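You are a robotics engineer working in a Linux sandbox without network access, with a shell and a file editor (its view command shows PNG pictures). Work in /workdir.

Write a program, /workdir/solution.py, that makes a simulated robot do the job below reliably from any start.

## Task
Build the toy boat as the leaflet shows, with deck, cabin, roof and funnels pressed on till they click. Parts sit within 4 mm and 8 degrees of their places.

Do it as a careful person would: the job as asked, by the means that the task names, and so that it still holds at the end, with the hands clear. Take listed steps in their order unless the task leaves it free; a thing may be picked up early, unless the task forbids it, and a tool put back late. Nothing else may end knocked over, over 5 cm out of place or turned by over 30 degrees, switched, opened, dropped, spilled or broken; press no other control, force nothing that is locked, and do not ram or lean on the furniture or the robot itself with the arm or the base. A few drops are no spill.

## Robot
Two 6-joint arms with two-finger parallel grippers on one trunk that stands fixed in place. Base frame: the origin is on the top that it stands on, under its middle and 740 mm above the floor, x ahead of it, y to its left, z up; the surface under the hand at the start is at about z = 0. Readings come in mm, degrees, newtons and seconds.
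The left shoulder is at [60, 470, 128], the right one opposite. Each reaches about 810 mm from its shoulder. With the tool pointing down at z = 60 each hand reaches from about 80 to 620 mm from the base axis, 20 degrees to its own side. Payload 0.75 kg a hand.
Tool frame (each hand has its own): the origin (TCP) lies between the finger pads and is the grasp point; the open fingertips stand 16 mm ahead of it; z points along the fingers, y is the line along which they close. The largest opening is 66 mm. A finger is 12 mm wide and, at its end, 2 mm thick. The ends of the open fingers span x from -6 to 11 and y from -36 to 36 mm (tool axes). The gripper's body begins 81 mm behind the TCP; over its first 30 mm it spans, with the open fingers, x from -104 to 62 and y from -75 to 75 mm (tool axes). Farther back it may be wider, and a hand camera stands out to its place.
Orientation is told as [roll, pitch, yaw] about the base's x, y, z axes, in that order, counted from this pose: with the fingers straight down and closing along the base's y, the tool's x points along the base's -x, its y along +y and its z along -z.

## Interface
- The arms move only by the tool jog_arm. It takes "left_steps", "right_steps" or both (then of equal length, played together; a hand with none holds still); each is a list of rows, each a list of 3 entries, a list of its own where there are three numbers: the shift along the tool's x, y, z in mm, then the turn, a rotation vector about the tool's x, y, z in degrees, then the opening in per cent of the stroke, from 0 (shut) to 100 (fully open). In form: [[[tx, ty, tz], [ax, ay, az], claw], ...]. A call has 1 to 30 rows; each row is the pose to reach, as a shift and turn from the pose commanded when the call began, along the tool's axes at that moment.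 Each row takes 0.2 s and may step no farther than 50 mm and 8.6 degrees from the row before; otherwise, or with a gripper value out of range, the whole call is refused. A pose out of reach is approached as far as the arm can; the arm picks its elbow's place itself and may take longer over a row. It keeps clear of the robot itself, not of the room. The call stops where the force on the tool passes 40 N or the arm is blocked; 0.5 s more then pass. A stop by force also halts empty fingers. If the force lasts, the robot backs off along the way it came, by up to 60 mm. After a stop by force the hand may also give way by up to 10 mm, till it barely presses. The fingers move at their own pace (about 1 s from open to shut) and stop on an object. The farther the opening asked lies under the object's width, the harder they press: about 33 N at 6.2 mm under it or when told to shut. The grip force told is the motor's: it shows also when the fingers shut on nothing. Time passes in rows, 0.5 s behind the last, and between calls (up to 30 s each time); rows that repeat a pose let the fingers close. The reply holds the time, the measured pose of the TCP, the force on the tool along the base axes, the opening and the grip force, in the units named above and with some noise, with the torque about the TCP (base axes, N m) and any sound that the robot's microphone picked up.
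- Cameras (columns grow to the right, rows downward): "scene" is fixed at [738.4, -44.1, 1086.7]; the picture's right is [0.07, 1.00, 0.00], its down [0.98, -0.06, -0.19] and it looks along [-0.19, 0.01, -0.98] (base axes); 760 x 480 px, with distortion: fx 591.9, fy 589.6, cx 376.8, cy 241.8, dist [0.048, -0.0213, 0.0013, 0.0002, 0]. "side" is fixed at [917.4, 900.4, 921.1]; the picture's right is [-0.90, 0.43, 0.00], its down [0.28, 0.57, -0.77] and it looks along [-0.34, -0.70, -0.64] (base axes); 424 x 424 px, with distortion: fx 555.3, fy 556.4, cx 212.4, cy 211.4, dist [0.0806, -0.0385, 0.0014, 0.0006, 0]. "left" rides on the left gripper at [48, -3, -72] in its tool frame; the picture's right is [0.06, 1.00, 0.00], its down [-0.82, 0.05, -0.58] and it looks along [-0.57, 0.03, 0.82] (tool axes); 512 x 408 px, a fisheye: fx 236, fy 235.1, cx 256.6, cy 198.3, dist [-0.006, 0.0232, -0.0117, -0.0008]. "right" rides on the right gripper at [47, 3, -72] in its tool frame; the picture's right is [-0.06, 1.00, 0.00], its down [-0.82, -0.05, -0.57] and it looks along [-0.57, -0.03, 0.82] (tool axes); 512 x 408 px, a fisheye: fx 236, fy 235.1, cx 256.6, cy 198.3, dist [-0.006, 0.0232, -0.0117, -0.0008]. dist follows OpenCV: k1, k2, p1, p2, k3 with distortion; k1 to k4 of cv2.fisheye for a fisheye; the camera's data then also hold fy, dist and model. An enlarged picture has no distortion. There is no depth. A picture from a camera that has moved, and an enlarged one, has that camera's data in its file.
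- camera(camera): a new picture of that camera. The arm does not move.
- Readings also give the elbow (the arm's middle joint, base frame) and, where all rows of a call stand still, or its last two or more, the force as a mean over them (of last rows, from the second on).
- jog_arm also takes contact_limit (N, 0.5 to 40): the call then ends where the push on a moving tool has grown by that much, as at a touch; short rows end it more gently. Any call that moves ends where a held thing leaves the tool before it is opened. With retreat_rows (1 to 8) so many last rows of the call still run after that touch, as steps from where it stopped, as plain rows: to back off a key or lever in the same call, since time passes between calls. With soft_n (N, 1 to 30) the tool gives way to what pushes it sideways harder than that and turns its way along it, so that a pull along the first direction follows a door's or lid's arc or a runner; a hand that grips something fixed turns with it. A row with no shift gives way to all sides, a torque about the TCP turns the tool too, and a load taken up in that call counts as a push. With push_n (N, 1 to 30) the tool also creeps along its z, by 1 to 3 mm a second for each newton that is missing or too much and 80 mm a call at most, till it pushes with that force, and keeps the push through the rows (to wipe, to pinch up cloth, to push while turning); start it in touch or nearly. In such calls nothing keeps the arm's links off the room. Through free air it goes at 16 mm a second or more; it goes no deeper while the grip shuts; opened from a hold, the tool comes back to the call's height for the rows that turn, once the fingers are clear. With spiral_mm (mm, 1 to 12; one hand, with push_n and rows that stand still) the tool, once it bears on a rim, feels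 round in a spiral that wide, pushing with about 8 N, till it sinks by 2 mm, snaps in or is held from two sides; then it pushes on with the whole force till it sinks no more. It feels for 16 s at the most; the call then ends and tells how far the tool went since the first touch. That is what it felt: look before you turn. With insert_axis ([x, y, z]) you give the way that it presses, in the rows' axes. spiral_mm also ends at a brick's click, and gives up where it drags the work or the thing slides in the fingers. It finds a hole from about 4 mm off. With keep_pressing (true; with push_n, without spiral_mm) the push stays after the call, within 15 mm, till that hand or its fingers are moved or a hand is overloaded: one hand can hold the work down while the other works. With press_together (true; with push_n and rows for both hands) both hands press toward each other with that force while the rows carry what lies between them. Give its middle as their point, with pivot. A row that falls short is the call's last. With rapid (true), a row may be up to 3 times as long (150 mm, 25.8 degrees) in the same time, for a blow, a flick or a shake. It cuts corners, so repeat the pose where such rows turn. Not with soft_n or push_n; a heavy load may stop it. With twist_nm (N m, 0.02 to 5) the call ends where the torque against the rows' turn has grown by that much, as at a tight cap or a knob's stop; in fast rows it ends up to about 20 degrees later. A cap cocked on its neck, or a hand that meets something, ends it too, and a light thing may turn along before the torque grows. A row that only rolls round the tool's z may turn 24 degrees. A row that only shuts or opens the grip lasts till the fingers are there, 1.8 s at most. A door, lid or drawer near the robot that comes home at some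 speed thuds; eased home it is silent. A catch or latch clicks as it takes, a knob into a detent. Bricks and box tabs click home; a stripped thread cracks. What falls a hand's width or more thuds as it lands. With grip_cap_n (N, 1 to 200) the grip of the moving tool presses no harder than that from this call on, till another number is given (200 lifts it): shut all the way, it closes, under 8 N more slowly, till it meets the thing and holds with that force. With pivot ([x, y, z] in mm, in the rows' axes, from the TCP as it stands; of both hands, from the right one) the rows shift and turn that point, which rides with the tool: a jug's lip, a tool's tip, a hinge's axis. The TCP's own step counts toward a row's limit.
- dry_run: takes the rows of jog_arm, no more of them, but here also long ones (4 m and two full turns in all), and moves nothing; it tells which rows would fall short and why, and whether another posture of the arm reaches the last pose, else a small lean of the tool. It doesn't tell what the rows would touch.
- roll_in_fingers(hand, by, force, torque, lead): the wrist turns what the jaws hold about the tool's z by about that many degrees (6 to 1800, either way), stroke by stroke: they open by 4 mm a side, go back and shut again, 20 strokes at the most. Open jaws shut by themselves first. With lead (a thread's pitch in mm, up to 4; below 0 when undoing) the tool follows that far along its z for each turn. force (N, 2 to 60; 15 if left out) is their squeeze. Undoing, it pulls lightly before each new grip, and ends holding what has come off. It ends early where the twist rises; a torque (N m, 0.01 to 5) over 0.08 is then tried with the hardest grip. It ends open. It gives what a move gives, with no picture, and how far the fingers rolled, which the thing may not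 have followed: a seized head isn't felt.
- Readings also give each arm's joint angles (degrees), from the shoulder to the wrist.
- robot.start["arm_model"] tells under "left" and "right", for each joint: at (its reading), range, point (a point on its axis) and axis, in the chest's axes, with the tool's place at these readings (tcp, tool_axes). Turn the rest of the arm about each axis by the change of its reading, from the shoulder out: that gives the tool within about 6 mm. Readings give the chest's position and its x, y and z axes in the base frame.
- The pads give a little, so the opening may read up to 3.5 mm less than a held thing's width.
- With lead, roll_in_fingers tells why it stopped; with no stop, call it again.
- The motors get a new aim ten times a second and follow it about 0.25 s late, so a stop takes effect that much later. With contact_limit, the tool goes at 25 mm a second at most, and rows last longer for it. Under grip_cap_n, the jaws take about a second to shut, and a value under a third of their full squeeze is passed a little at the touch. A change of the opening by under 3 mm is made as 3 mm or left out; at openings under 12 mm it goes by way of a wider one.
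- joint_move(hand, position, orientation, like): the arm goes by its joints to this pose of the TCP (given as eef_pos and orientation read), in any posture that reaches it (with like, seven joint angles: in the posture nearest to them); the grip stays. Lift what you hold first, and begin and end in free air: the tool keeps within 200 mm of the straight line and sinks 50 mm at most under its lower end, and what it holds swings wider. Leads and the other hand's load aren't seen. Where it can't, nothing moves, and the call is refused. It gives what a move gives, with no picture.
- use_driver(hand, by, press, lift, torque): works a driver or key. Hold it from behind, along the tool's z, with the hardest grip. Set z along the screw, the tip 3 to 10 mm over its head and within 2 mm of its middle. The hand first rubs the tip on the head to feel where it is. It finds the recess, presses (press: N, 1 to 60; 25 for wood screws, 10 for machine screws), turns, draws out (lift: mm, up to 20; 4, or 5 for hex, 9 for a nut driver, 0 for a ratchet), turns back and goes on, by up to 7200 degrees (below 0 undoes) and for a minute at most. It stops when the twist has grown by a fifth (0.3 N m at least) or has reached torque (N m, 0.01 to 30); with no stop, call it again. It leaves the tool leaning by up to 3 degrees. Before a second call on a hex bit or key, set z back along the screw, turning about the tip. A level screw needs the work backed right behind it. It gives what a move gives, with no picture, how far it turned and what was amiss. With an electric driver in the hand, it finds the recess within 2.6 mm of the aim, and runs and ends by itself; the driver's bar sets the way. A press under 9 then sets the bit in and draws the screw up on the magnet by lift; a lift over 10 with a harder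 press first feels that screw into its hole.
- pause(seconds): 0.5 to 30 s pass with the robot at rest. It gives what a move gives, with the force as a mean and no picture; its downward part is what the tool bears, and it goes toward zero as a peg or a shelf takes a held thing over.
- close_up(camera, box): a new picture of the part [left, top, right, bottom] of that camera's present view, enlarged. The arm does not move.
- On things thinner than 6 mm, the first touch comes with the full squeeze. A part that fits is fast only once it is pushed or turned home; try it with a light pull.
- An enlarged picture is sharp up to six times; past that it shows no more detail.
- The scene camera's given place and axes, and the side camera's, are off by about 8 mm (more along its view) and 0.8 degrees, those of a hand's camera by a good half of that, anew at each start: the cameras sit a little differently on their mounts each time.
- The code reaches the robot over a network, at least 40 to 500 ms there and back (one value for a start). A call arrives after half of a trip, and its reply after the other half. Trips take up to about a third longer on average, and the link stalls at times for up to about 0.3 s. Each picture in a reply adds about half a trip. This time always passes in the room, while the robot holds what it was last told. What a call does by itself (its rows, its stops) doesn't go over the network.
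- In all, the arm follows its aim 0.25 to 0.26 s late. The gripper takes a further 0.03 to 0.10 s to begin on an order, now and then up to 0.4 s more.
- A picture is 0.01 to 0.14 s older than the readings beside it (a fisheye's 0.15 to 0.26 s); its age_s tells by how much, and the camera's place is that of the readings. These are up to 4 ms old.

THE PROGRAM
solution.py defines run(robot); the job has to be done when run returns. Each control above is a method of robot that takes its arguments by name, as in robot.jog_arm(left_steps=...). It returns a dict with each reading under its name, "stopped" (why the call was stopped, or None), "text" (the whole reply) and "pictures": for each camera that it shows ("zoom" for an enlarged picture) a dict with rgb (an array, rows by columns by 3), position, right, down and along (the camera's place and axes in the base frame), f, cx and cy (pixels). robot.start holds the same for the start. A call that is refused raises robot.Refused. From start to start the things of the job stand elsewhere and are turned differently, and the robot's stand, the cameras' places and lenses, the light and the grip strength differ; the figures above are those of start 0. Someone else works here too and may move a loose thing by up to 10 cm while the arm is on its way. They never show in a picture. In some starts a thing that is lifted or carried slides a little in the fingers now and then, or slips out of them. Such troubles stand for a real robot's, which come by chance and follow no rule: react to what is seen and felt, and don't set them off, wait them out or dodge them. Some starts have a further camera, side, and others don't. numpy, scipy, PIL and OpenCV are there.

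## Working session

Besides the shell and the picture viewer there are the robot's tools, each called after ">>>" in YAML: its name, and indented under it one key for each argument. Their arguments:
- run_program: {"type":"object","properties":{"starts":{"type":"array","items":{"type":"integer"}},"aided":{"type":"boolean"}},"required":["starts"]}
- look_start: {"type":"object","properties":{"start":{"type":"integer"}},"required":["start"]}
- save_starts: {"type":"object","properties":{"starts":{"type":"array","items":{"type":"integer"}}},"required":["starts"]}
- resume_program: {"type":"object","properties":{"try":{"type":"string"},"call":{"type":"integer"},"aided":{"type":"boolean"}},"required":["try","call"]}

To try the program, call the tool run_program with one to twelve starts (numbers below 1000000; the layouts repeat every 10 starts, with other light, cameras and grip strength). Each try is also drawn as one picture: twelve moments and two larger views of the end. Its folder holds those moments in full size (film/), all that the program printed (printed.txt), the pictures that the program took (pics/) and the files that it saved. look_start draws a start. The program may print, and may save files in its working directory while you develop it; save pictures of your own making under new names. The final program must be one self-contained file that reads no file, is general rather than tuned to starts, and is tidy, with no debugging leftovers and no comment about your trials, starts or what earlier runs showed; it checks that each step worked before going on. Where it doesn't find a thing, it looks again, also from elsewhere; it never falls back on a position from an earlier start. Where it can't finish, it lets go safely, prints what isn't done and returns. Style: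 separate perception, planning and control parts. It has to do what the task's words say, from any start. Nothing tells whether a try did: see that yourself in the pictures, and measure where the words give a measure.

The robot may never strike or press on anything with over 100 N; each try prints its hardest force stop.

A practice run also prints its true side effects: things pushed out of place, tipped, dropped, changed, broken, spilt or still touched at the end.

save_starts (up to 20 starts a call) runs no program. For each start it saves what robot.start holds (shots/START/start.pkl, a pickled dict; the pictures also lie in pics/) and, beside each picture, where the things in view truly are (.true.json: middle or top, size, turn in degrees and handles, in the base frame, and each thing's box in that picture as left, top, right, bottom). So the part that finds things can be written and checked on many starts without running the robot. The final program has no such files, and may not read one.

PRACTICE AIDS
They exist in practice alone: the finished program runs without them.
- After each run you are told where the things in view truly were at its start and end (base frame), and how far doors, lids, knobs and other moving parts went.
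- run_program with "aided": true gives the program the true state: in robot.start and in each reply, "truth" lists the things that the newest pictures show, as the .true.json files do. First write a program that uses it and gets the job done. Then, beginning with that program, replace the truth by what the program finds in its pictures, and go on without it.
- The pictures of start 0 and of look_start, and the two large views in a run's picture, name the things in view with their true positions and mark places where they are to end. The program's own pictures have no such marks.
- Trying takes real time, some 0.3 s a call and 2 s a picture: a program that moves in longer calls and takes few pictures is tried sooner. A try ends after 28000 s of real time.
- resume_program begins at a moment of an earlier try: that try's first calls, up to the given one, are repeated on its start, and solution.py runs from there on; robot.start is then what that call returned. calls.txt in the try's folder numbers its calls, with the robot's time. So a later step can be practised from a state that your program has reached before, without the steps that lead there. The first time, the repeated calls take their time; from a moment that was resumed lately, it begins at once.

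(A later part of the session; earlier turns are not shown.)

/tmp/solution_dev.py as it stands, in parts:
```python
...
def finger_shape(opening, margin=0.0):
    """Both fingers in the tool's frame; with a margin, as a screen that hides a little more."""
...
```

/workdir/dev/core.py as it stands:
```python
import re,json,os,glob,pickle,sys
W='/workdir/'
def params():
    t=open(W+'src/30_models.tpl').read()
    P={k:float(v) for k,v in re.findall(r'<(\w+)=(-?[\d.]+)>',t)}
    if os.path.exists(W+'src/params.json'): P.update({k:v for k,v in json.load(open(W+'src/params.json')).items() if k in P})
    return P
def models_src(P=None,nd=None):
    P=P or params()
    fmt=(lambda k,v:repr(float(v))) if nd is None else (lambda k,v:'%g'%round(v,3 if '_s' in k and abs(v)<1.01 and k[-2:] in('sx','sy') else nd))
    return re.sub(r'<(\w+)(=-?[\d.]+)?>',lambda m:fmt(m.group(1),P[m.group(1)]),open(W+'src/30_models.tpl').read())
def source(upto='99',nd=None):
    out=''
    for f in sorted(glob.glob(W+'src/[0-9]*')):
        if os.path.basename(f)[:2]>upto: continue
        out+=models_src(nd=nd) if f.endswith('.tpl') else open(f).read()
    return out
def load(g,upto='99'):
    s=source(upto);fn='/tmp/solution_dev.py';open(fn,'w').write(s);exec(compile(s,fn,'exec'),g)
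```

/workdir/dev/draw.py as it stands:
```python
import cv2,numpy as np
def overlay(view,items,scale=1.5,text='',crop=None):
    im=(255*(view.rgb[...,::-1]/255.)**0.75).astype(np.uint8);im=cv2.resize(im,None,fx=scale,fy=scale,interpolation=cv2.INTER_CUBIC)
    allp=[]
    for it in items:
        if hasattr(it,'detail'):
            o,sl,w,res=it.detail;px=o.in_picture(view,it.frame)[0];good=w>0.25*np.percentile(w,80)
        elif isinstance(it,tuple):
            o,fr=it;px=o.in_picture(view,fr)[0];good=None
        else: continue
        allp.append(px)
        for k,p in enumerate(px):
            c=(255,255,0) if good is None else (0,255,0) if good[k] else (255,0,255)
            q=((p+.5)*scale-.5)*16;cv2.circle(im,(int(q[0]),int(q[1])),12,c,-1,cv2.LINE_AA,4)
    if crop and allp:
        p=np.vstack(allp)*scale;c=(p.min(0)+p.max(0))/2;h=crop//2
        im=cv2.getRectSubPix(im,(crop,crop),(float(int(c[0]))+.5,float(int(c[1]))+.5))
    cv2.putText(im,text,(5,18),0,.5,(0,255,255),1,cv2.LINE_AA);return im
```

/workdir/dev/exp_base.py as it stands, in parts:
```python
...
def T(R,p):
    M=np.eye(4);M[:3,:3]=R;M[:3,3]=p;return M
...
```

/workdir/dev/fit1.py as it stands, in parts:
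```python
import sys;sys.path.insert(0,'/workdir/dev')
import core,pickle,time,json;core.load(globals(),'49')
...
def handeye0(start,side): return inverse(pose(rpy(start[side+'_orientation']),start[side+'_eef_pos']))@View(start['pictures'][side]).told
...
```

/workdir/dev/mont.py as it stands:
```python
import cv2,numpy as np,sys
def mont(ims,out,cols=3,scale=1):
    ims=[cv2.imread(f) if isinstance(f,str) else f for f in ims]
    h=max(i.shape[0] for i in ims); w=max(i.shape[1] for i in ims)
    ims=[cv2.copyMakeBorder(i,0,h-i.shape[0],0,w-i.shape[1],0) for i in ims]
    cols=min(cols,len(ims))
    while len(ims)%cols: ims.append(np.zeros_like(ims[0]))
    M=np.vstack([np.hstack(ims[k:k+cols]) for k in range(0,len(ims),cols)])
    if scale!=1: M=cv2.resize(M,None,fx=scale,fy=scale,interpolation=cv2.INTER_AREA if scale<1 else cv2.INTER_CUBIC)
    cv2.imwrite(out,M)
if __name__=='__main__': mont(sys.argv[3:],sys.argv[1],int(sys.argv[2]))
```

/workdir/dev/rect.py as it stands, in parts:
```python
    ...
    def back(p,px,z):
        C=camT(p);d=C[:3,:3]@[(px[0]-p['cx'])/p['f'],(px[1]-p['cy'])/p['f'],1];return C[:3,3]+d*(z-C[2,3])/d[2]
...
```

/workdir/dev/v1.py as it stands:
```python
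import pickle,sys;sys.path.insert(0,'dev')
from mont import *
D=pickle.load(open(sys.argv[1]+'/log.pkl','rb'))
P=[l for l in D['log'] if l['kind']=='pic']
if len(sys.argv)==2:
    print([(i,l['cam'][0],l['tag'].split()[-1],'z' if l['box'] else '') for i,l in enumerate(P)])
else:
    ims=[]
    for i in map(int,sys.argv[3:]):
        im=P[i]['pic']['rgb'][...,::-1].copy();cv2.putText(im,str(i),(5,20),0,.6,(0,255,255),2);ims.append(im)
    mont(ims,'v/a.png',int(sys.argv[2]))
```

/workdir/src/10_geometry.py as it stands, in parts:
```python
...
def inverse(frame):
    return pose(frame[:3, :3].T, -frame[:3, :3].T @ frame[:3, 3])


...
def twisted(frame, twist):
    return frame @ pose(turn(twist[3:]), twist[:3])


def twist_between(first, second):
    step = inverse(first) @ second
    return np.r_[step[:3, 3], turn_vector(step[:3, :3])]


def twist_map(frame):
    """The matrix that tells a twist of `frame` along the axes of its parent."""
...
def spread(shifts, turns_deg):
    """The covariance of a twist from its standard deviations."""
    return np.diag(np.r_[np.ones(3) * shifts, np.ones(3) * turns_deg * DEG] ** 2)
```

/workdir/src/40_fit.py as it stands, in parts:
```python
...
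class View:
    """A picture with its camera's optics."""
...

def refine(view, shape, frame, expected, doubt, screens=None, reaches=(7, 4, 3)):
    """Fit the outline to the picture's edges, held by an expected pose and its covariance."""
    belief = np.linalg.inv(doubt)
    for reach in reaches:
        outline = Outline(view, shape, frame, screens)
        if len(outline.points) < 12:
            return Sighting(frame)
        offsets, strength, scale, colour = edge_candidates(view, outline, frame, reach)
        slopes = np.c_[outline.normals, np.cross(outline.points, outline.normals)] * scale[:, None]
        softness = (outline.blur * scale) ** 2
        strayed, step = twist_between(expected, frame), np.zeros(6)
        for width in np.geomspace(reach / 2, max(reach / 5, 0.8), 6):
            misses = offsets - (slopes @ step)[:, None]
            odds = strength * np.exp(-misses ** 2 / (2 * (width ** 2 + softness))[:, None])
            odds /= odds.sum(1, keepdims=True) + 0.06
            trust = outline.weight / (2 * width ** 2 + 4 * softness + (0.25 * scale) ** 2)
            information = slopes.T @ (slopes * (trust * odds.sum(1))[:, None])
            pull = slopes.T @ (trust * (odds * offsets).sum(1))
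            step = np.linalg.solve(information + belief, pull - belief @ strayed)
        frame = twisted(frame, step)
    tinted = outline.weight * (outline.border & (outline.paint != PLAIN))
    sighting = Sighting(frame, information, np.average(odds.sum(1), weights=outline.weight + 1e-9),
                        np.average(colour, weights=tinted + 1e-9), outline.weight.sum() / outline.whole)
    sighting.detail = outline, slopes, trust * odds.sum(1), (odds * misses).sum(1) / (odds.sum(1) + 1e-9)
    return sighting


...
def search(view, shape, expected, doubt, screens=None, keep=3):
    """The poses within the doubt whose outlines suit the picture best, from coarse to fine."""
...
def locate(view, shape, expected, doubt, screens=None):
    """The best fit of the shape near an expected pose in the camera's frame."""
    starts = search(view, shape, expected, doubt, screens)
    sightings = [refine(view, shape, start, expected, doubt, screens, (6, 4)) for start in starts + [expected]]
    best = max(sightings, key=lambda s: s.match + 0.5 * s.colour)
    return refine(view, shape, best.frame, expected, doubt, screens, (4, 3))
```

View /workdir/v/m0.png

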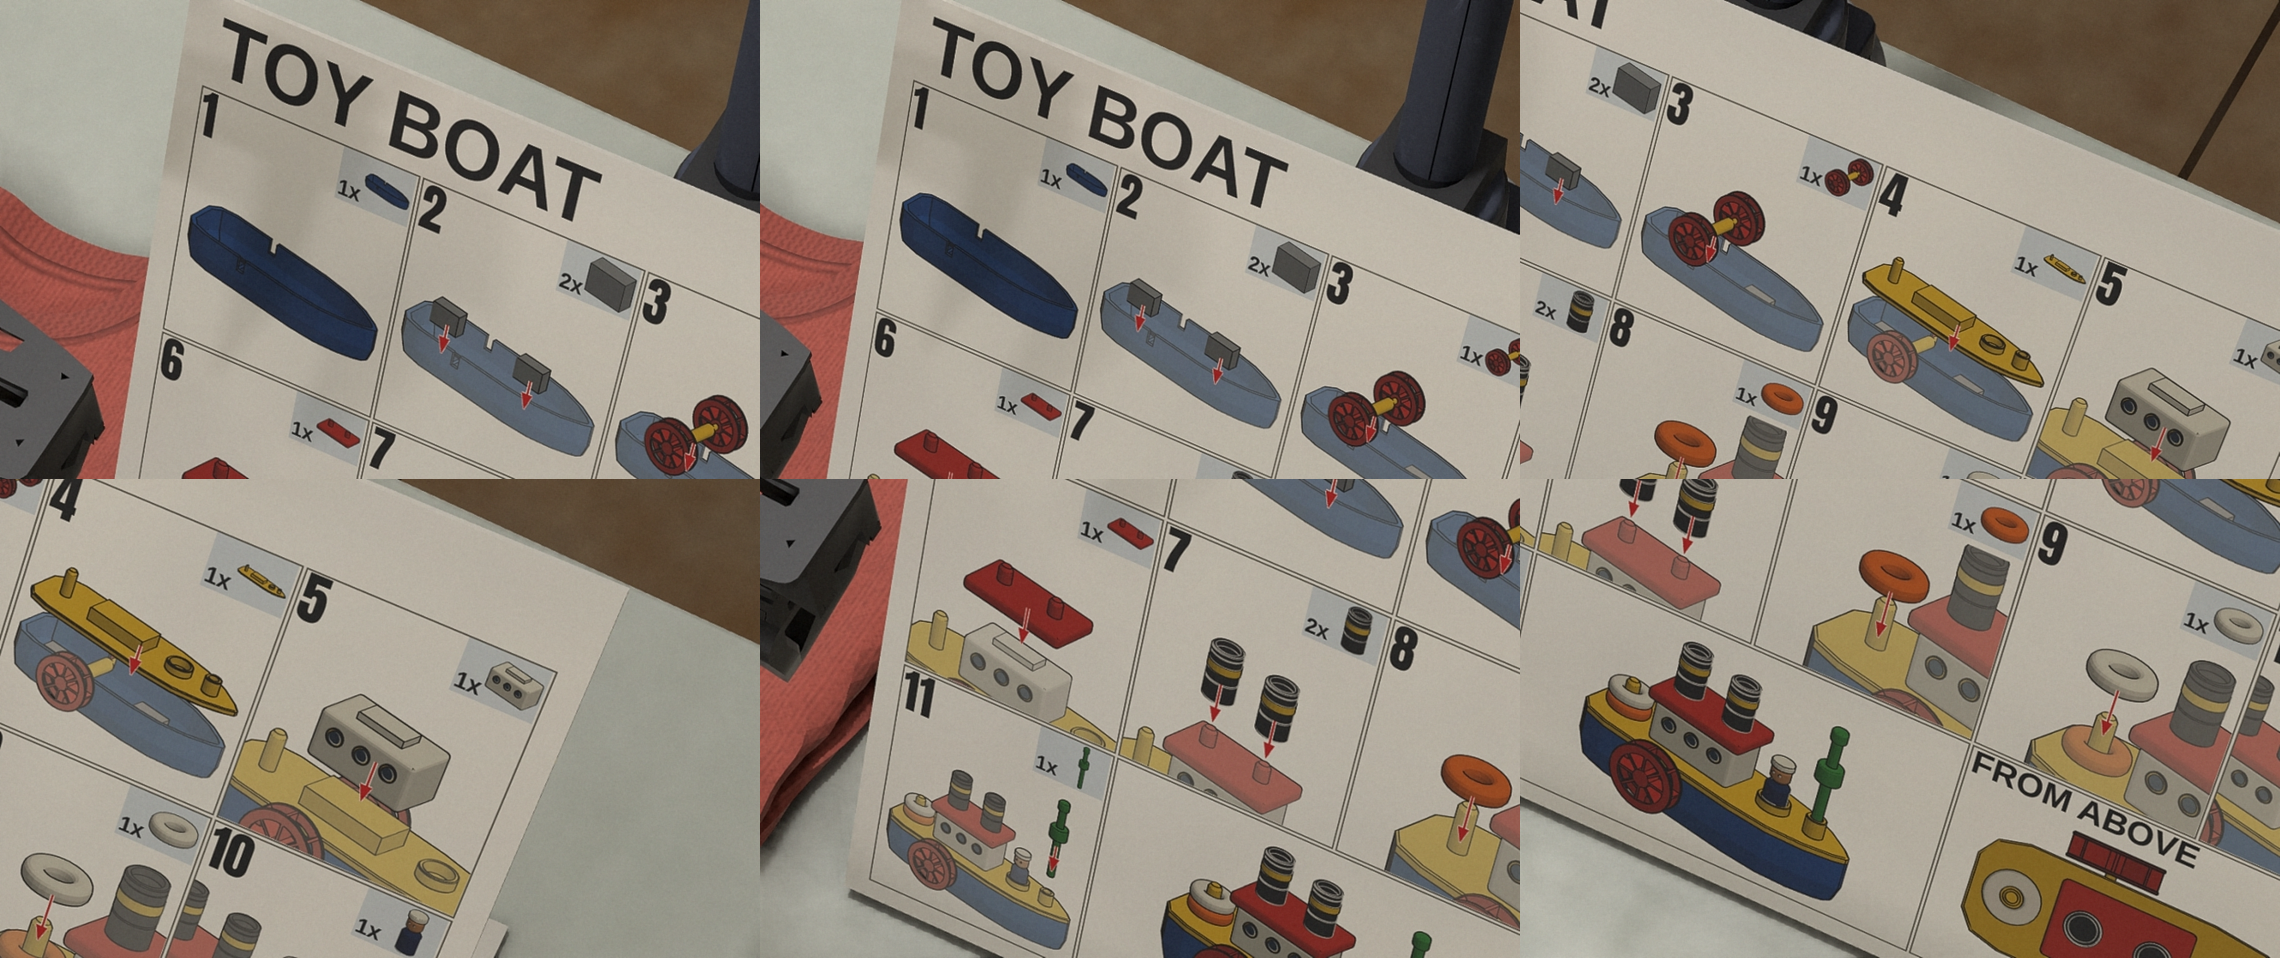

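View /workdir/v/a.png

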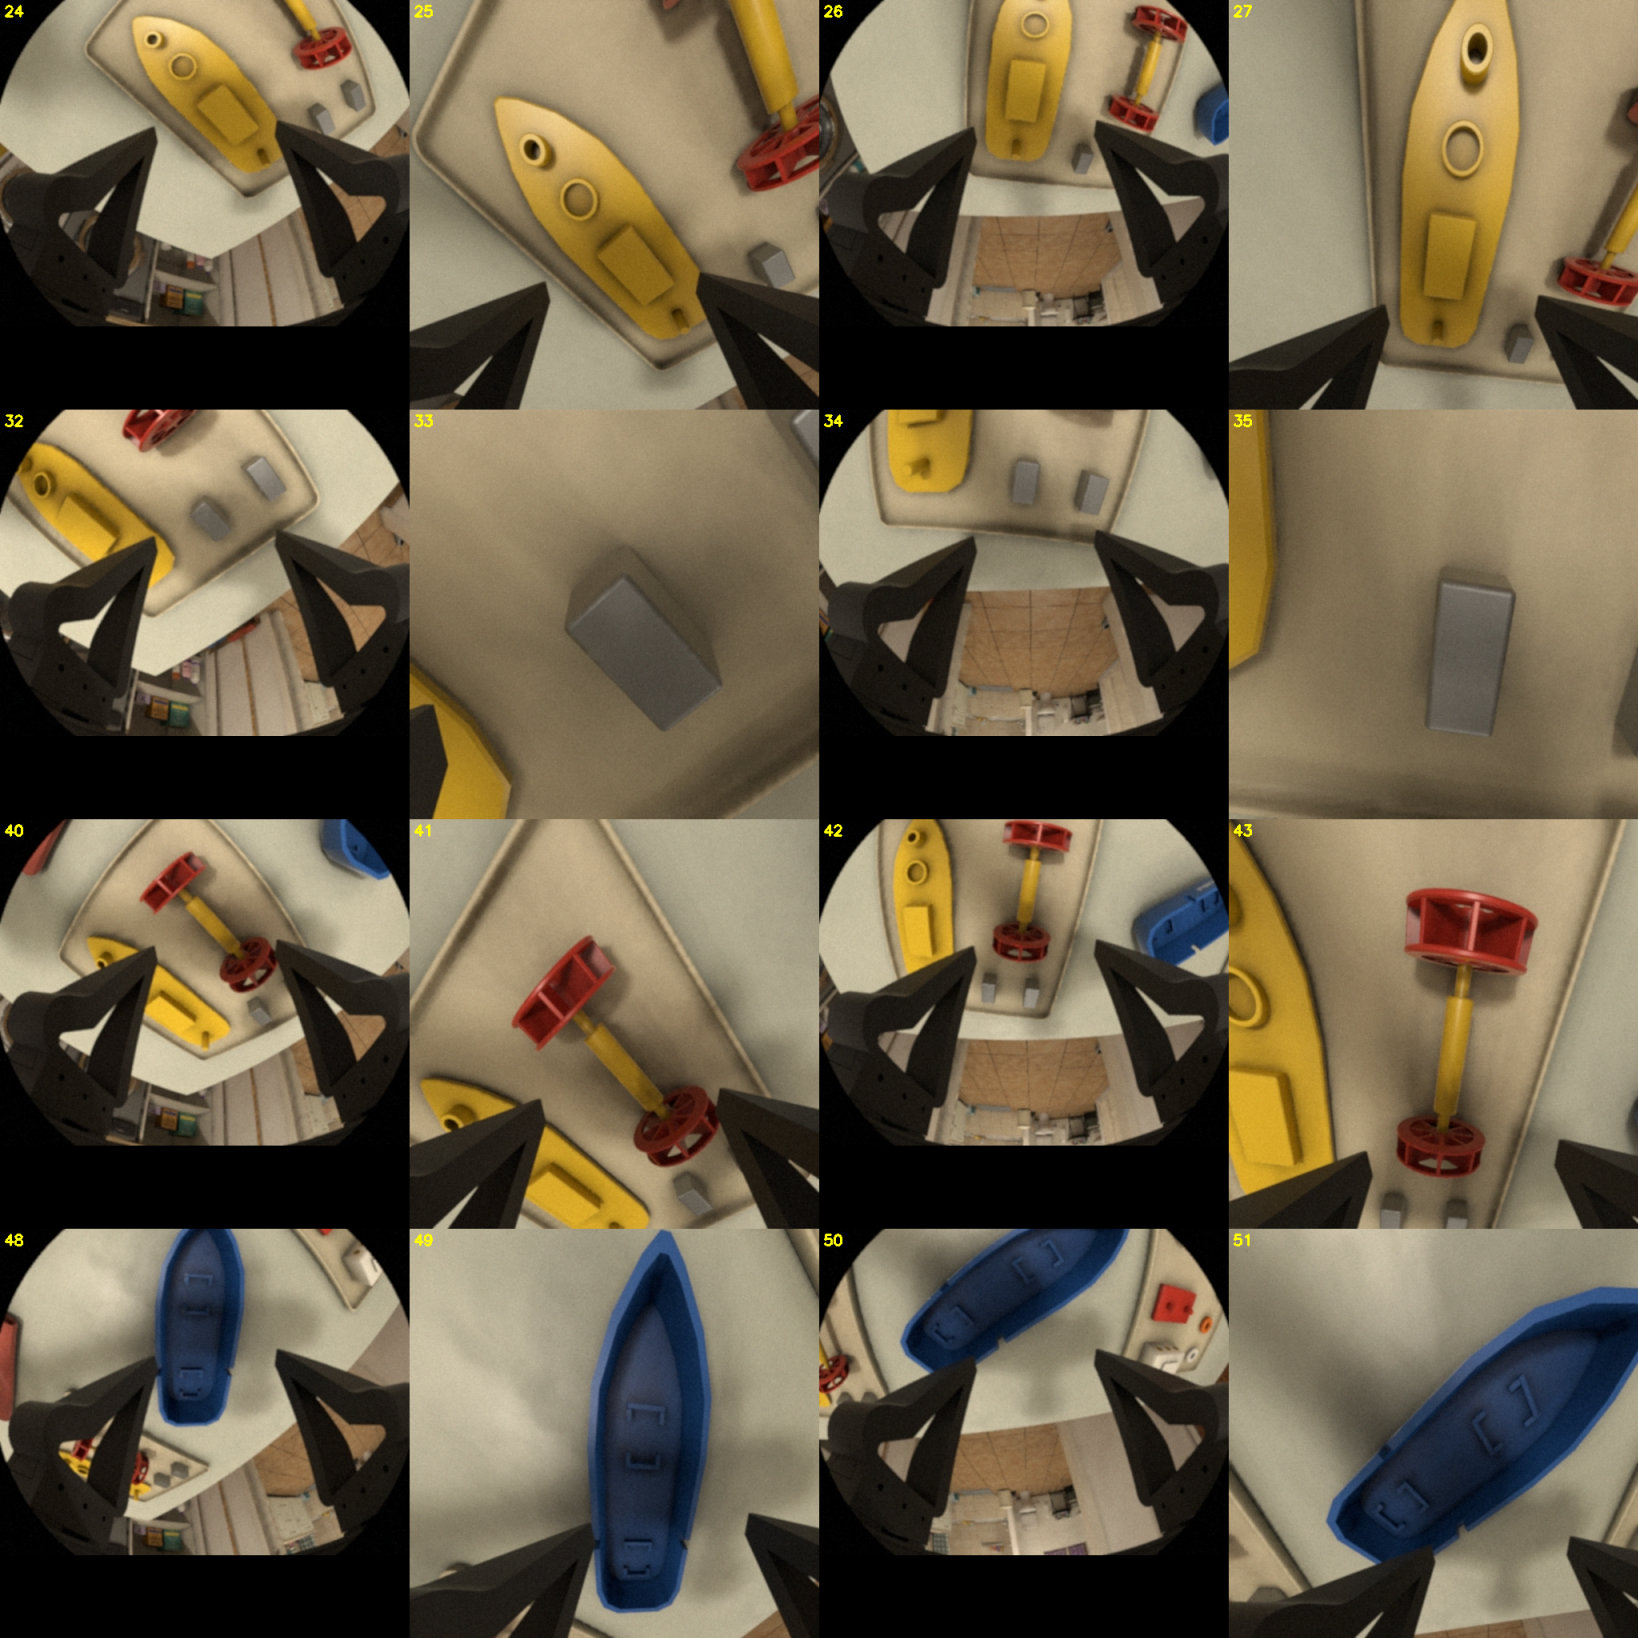

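```bash
cd /workdir; cat > dev/tune.py <<'EOF'
import sys;sys.path.insert(0,'/workdir/dev')
from fit1 import *
import re,os
def build(P,expr):
    g=dict(globals());exec(core.models_src(P),g);return eval(expr,g)
def names_for(func):
    t=open('/workdir/src/30_models.tpl').read()
    body=re.search(r'def %s\(.*?(?=\n\n\n)'%func,t,re.S).group(0)
    N=list(dict.fromkeys(re.findall(r'<(\w+)',body)))
    tail=t[t.index('FLOOR_Z, NOTCH_X'):]
    for line in tail.strip().split('\n'):
        lhs,rhs=line.split(' = ',1);L=lhs.split(', ');R=re.findall(r'<(\w+)',rhs)
        if 'POCKETS_X' in L: L=L+['POCKETS_X']
        for l,r in zip(L,R):
            if re.search(r'\b'+l+r'\b',body): N.append(r)
    return N
def derivs(P,expr,names):
    base=build(P,expr);D=np.zeros((len(names),len(base.curves),4))
    for k,n in enumerate(names):
        for d in (1e-3,-1e-3):
            if n[-2:] in('sx','sy'): d/=50
            s=build({**P,n:P[n]+d},expr)
            if len(s.curves)==len(base.curves):
                D[k]=(s.curves-base.curves)[:,[0,1,2,12]]/d;break
        else: print('no deriv',n)
    return base,D
def tune(groups,func,fixed=(),iters=6,sig=1.0,reaches=None,only=None,verbose=True):
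    """groups: dict(frame,expected,doubt,views=[(view,expr,screens)])"""
    P=core.params();P0=dict(P);names=[n for n in names_for(func) if n not in fixed and (only is None or n in only)]
    S=np.array([sig/50 if n[-2:] in('sx','sy') else sig for n in names])
    for it in range(iters):
        reach=(reaches or [6,5,4,4,3,3,3,3,3,3,3,3])[it]
        cache={}
        H=np.diag(1/S**2);b=-np.array([P[n]-P0[n] for n in names])/S**2;back=[];sc=[]
        for g in groups:
            A=np.linalg.inv(g['doubt']);a=-A@twist_between(g['expected'],g['frame']);B=np.zeros((6,len(names)));g['s']=[]
            for view,expr,screens in g['views']:
                if expr not in cache: cache[expr]=derivs(P,expr,names)
                shape,D=cache[expr]
                s=refine(view,shape,g['frame'],g['frame'],spread(1e-4,1e-5),screens,(reach,));g['s'].append(s)
                if not hasattr(s,'detail'): continue
                o,sl,w,res=s.detail;scale=np.linalg.norm(sl[:,:3],axis=1);c=shape.curves[o.source]
                u=(o.points-c[:,:3])/np.maximum(c[:,12:13],1e-6);d=D[:,o.source]
                J=((d[...,:3]+d[...,3:]*u)*o.normals).sum(-1).T*scale[:,None]
                A=A+sl.T@(sl*w[:,None]);a=a+sl.T@(w*res);B+=sl.T@(J*w[:,None]);H+=J.T@(J*w[:,None]);b+=J.T@(w*res);sc.append(s.match)
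            Ai=np.linalg.inv(A);H-=B.T@Ai@B;b-=B.T@Ai@a;back.append((Ai,a,B))
        dp=np.linalg.solve(H,b)*1.0
        for g,(Ai,a,B) in zip(groups,back): g['frame']=twisted(g['frame'],Ai@(a-B@dp))
        for n,d in zip(names,dp): P[n]+=d
        if verbose: print(it,'match %.3f'%np.mean(sc),'step %.2f'%np.abs(dp/S*sig).max() if len(dp) else 0)
    sd=np.sqrt(np.diag(np.linalg.inv(H))) if len(names) else []
    print('  '.join('%s %.2f>%.2f(%.2f)'%(n,P0[n],P[n],s) for n,s in zip(names,sd)))
    return {n:P[n] for n in names}
def store(new):
    f='/workdir/src/params.json';P=json.load(open(f)) if os.path.exists(f) else {}
    P.update({k:round(float(v),4) for k,v in new.items()});json.dump(P,open(f,'w'),indent=0)
def pics(run):
    D=pickle.load(open('/workdir/runs/'+run+'/log.pkl','rb'));out=[];last={}
    for l in D['log']:
        if l['kind']=='jog': last[l['side']]=l
        else: out.append(dict(l,jog=last.get(l['cam'])))
    return D['start'],out
EOF
python dev/v1.py runs/005_start7 4 56 57 60 61 62 63 64 65; python - <<'EOF'
import cv2
a=cv2.imread('/workdir/v/a.png');print(a.shape)
EOF
```

```text
(1024, 2048, 3)
```

View /workdir/v/a.png

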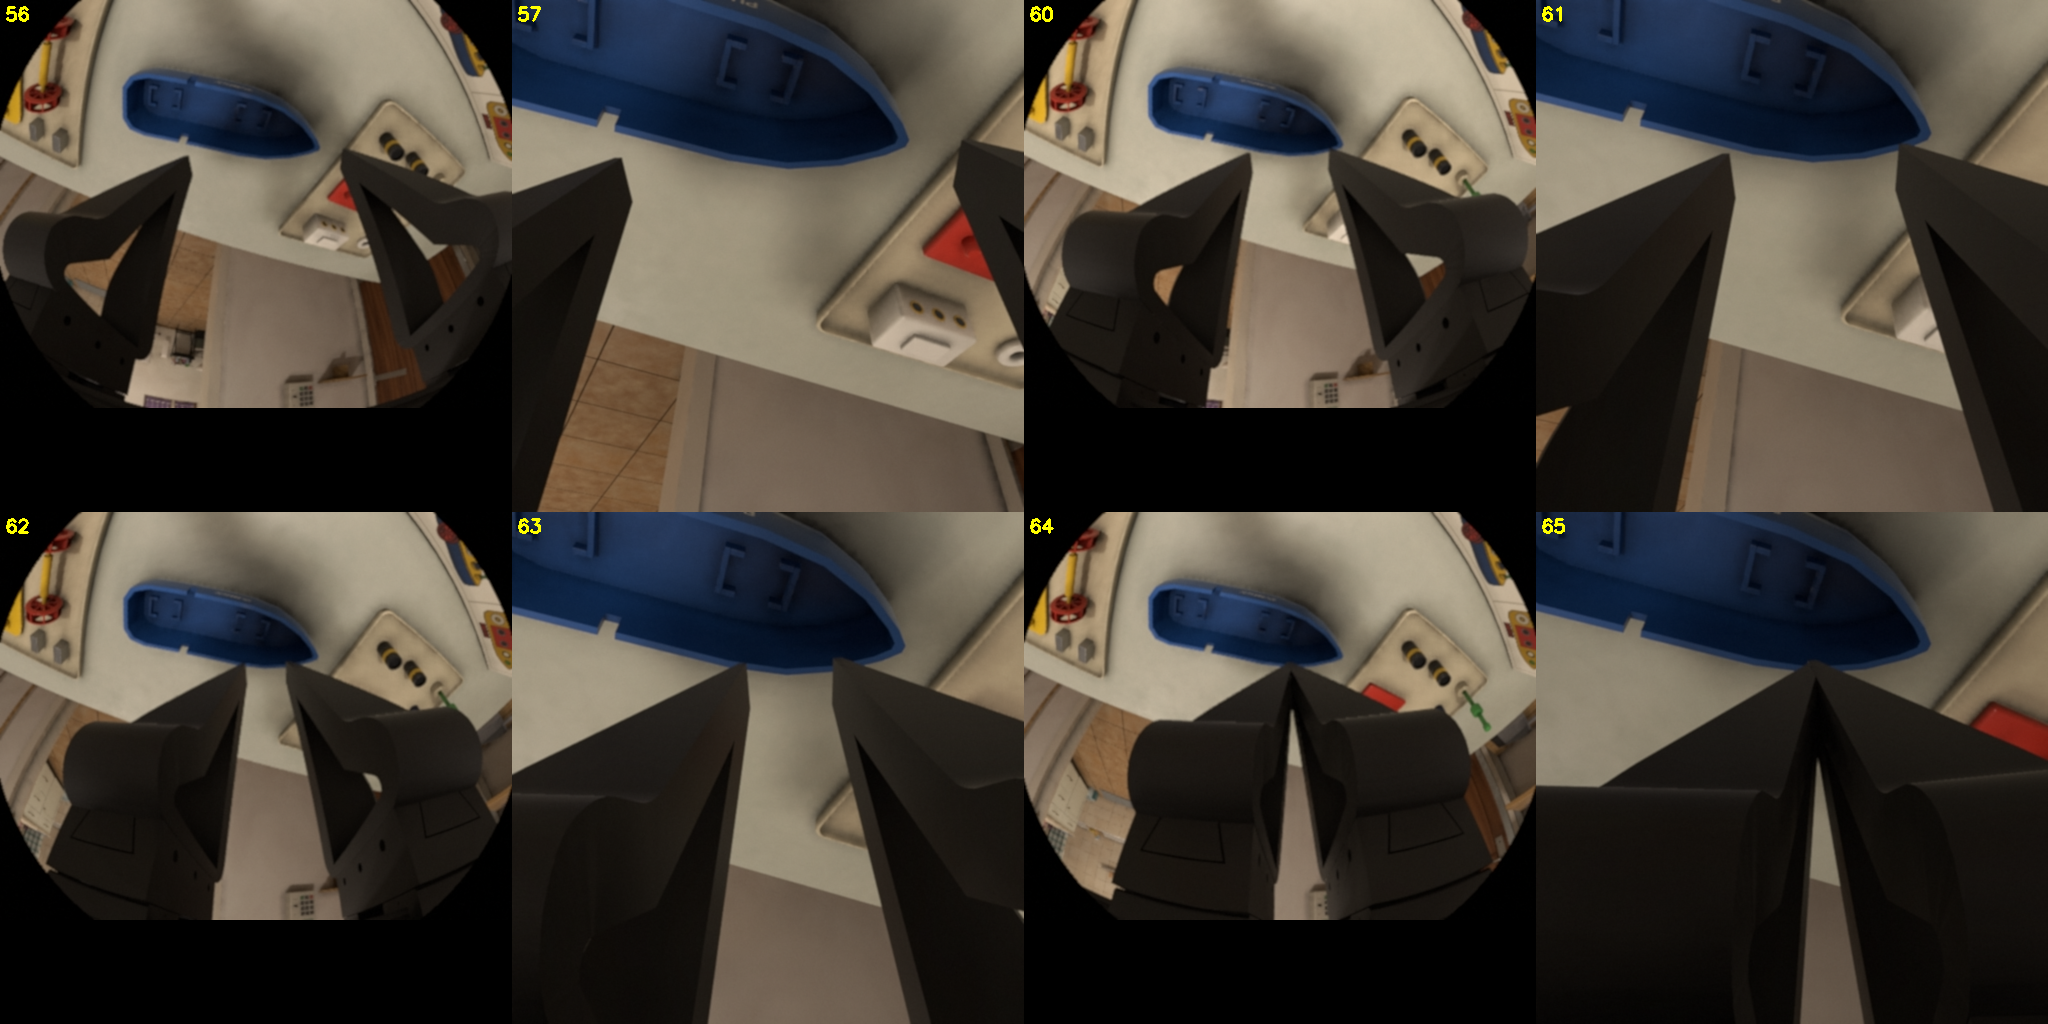

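```bash
cd /workdir; cat > dev/t_fing.py <<'EOF'
from tune import *
groups=[]
def grp(X0,views):
    G=twist_map(X0);doubt=G@spread([4,4,4],.45)@G.T
    return dict(X0=X0,expected=inverse(X0),doubt=doubt,views=views)
for run in ('005_start4','005_start7'):
    st,P=pics(run)
    for side in ('left','right'):
        V=[(View(p['pic']),'finger_shape(%.1f)'%p['jog']['r'][side+'_grip_width'],None) for p in P if p['tag']=='fing' and p['cam']==side and p['jog']['grip']>10]
        print([v[1] for v in V])
        groups.append(grp(handeye0(st,side),V))
for i in range(20):
    s=pickle.load(open(f'shots/{i}/start.pkl','rb'))
    for side in ('left','right'):
        groups.append(grp(handeye0(s,side),[(View(s['pictures'][side]),'finger_shape(%.1f)'%round(s[side+'_grip_width']),None)]))
for g in groups:
    v,e,_=g['views'][0];g['frame']=locate(v,eval(e),g['expected'],g['doubt']).frame
new=tune(groups,'finger_shape',iters=10,sig=2,reaches=[8,8,6,6,5,4,4,3,3,3])
D=np.array([np.r_[inverse(g['frame'])[:3,3]-g['X0'][:3,3],twist_between(g['X0'],inverse(g['frame']))[3:]/DEG] for g in groups])
print(D[:4],D.mean(0),D.std(0))
if 'store' in sys.argv: store(new)
ims=[]
for g in groups[1:4:2]:
    for k in (1,5,7): ims.append(overlay(g['views'][k][0],[g['s'][k]],1.3))
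mont(ims,'v/a.png',3)
EOF
PYTHONPATH=dev python dev/t_fing.py
```

```text
Traceback (most recent call last):
  File "/workdir/dev/t_fing.py", line 1, in <module>
    from tune import *
  File "/workdir/dev/tune.py", line 2, in <module>
    from fit1 import *
  File "/workdir/dev/fit1.py", line 2, in <module>
    import core,pickle,time,json;core.load(globals(),'49')
                                 ~~~~~~~~~^^^^^^^^^^^^^^^^
  File "/workdir/dev/core.py", line 19, in load
    s=source(upto);fn='/tmp/solution_dev.py';open(fn,'w').write(s);exec(compile(s,fn,'exec'),g)
                                                                   ~~~~^^^^^^^^^^^^^^^^^^^^^^^^
  File "/tmp/solution_dev.py", line 6, in <module>
    import cv2
ModuleNotFoundError: No module named 'cv2'
```

View /workdir/v/a.png

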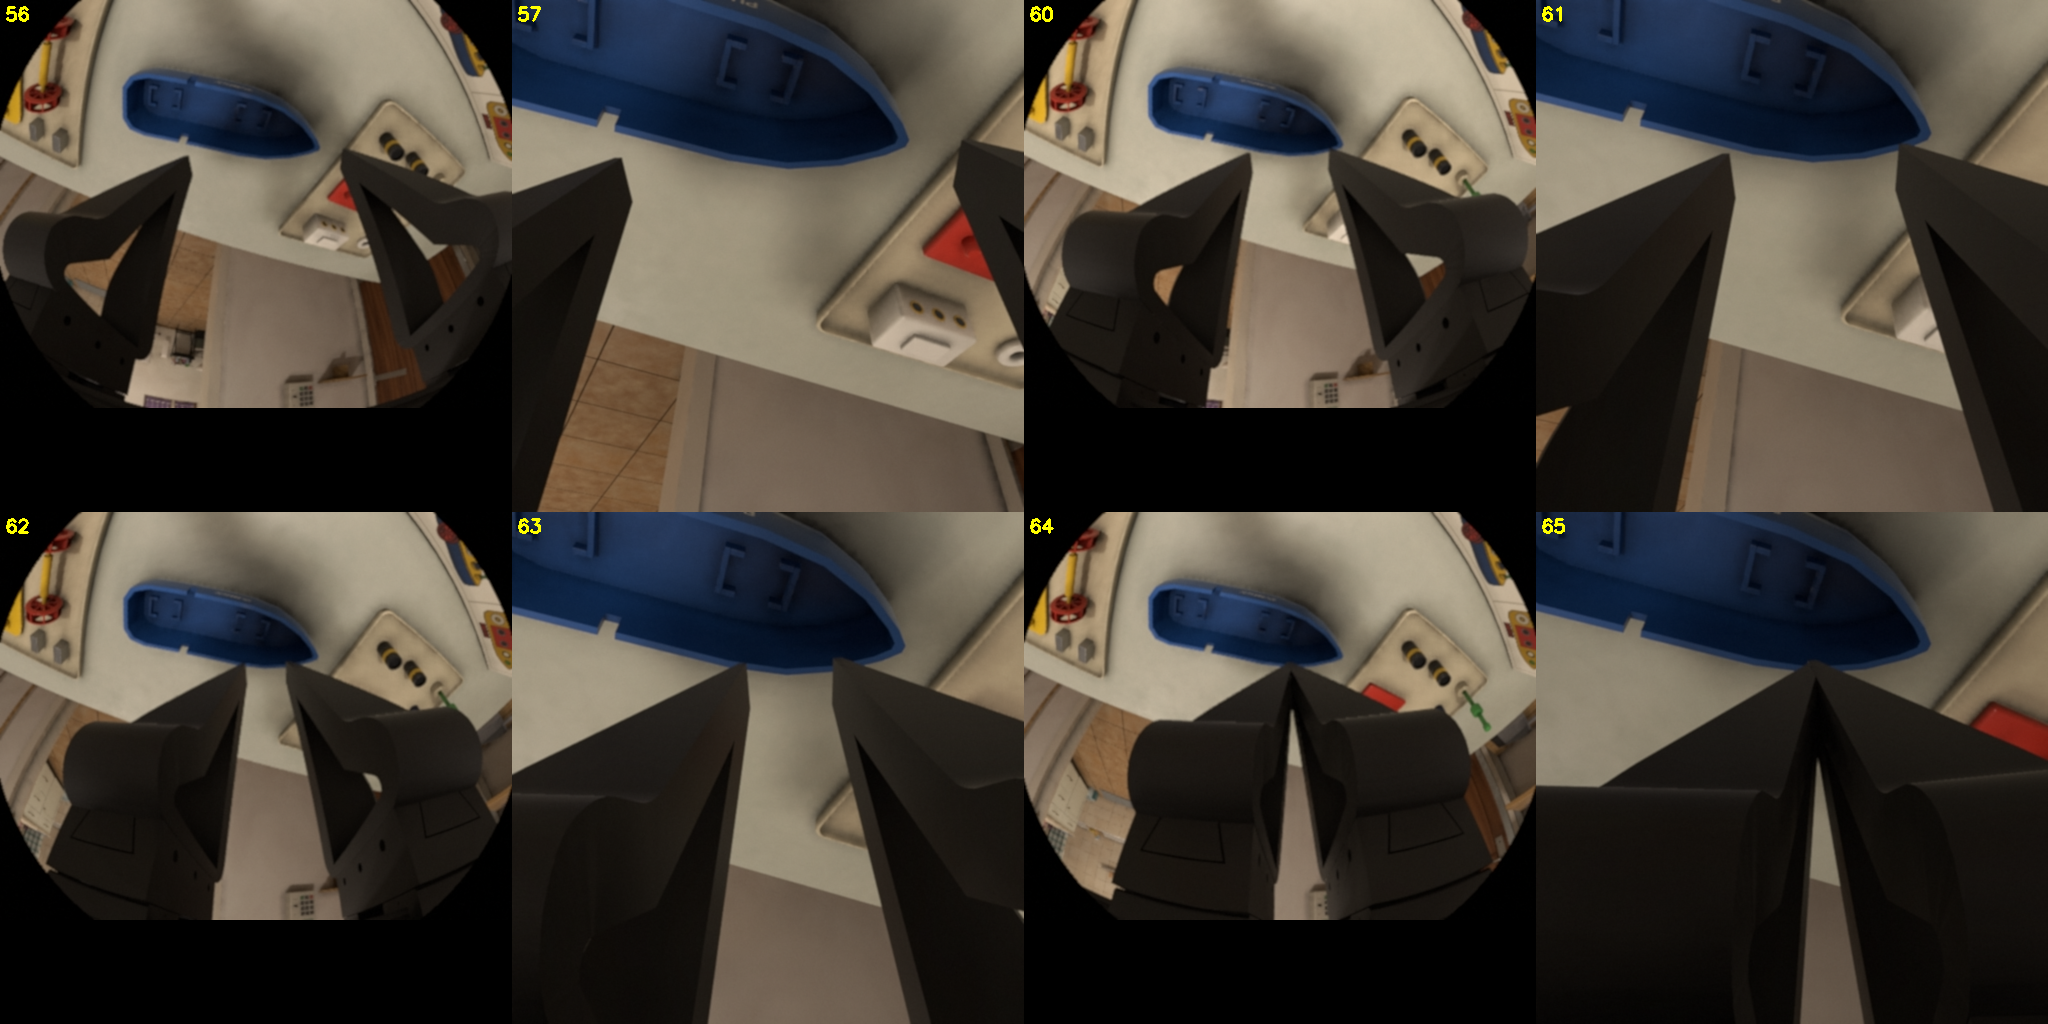

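```bash
cd /workdir; echo $PYTHONPATH; python dev/t_fing.py
```

```text
['finger_shape(65.9)', 'finger_shape(65.9)', 'finger_shape(33.1)', 'finger_shape(33.1)']
['finger_shape(65.9)', 'finger_shape(65.9)', 'finger_shape(50.0)', 'finger_shape(50.0)', 'finger_shape(33.1)', 'finger_shape(33.1)', 'finger_shape(16.9)', 'finger_shape(16.9)']
['finger_shape(66.0)', 'finger_shape(66.0)', 'finger_shape(32.8)', 'finger_shape(32.8)']
['finger_shape(66.0)', 'finger_shape(66.0)', 'finger_shape(50.0)', 'finger_shape(50.0)', 'finger_shape(32.8)', 'finger_shape(32.8)', 'finger_shape(16.8)', 'finger_shape(16.8)']
0 match 0.864 step 4.16
1 match 0.928 step 3.16
2 match 0.937 step 2.08
3 match 0.931 step 0.34
4 match 0.927 step 0.07
5 match 0.922 step 0.06
6 match 0.921 step 0.01
7 match 0.921 step 0.01
8 match 0.921 step 0.00
9 match 0.921 step 0.01
F_n2 17.10>19.00(0.52)  F_f2 -21.60>-22.66(0.53)  F_i2 5.30>5.72(0.04)  F_o2 16.00>25.88(0.32)  F_n 4.85>7.71(0.53)  F_f -4.85>-2.18(0.53)  F_i 0.30>0.01(0.03)  F_o 1.80>1.76(0.11)
[[-2.43  3.61  1.7  -0.31  0.64  0.03]
 [ 2.06 -4.26 -3.26  0.04 -0.65  0.11]
 [ 0.45 -3.81 -3.14 -0.15  0.04  0.13]
 [-0.43 -6.02 -2.87 -0.18 -0.12 -0.26]] [-0.58 -0.22 -1.46 -0.03  0.09  0.06] [3.59 3.51 4.24 0.23 0.29 0.25]
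```

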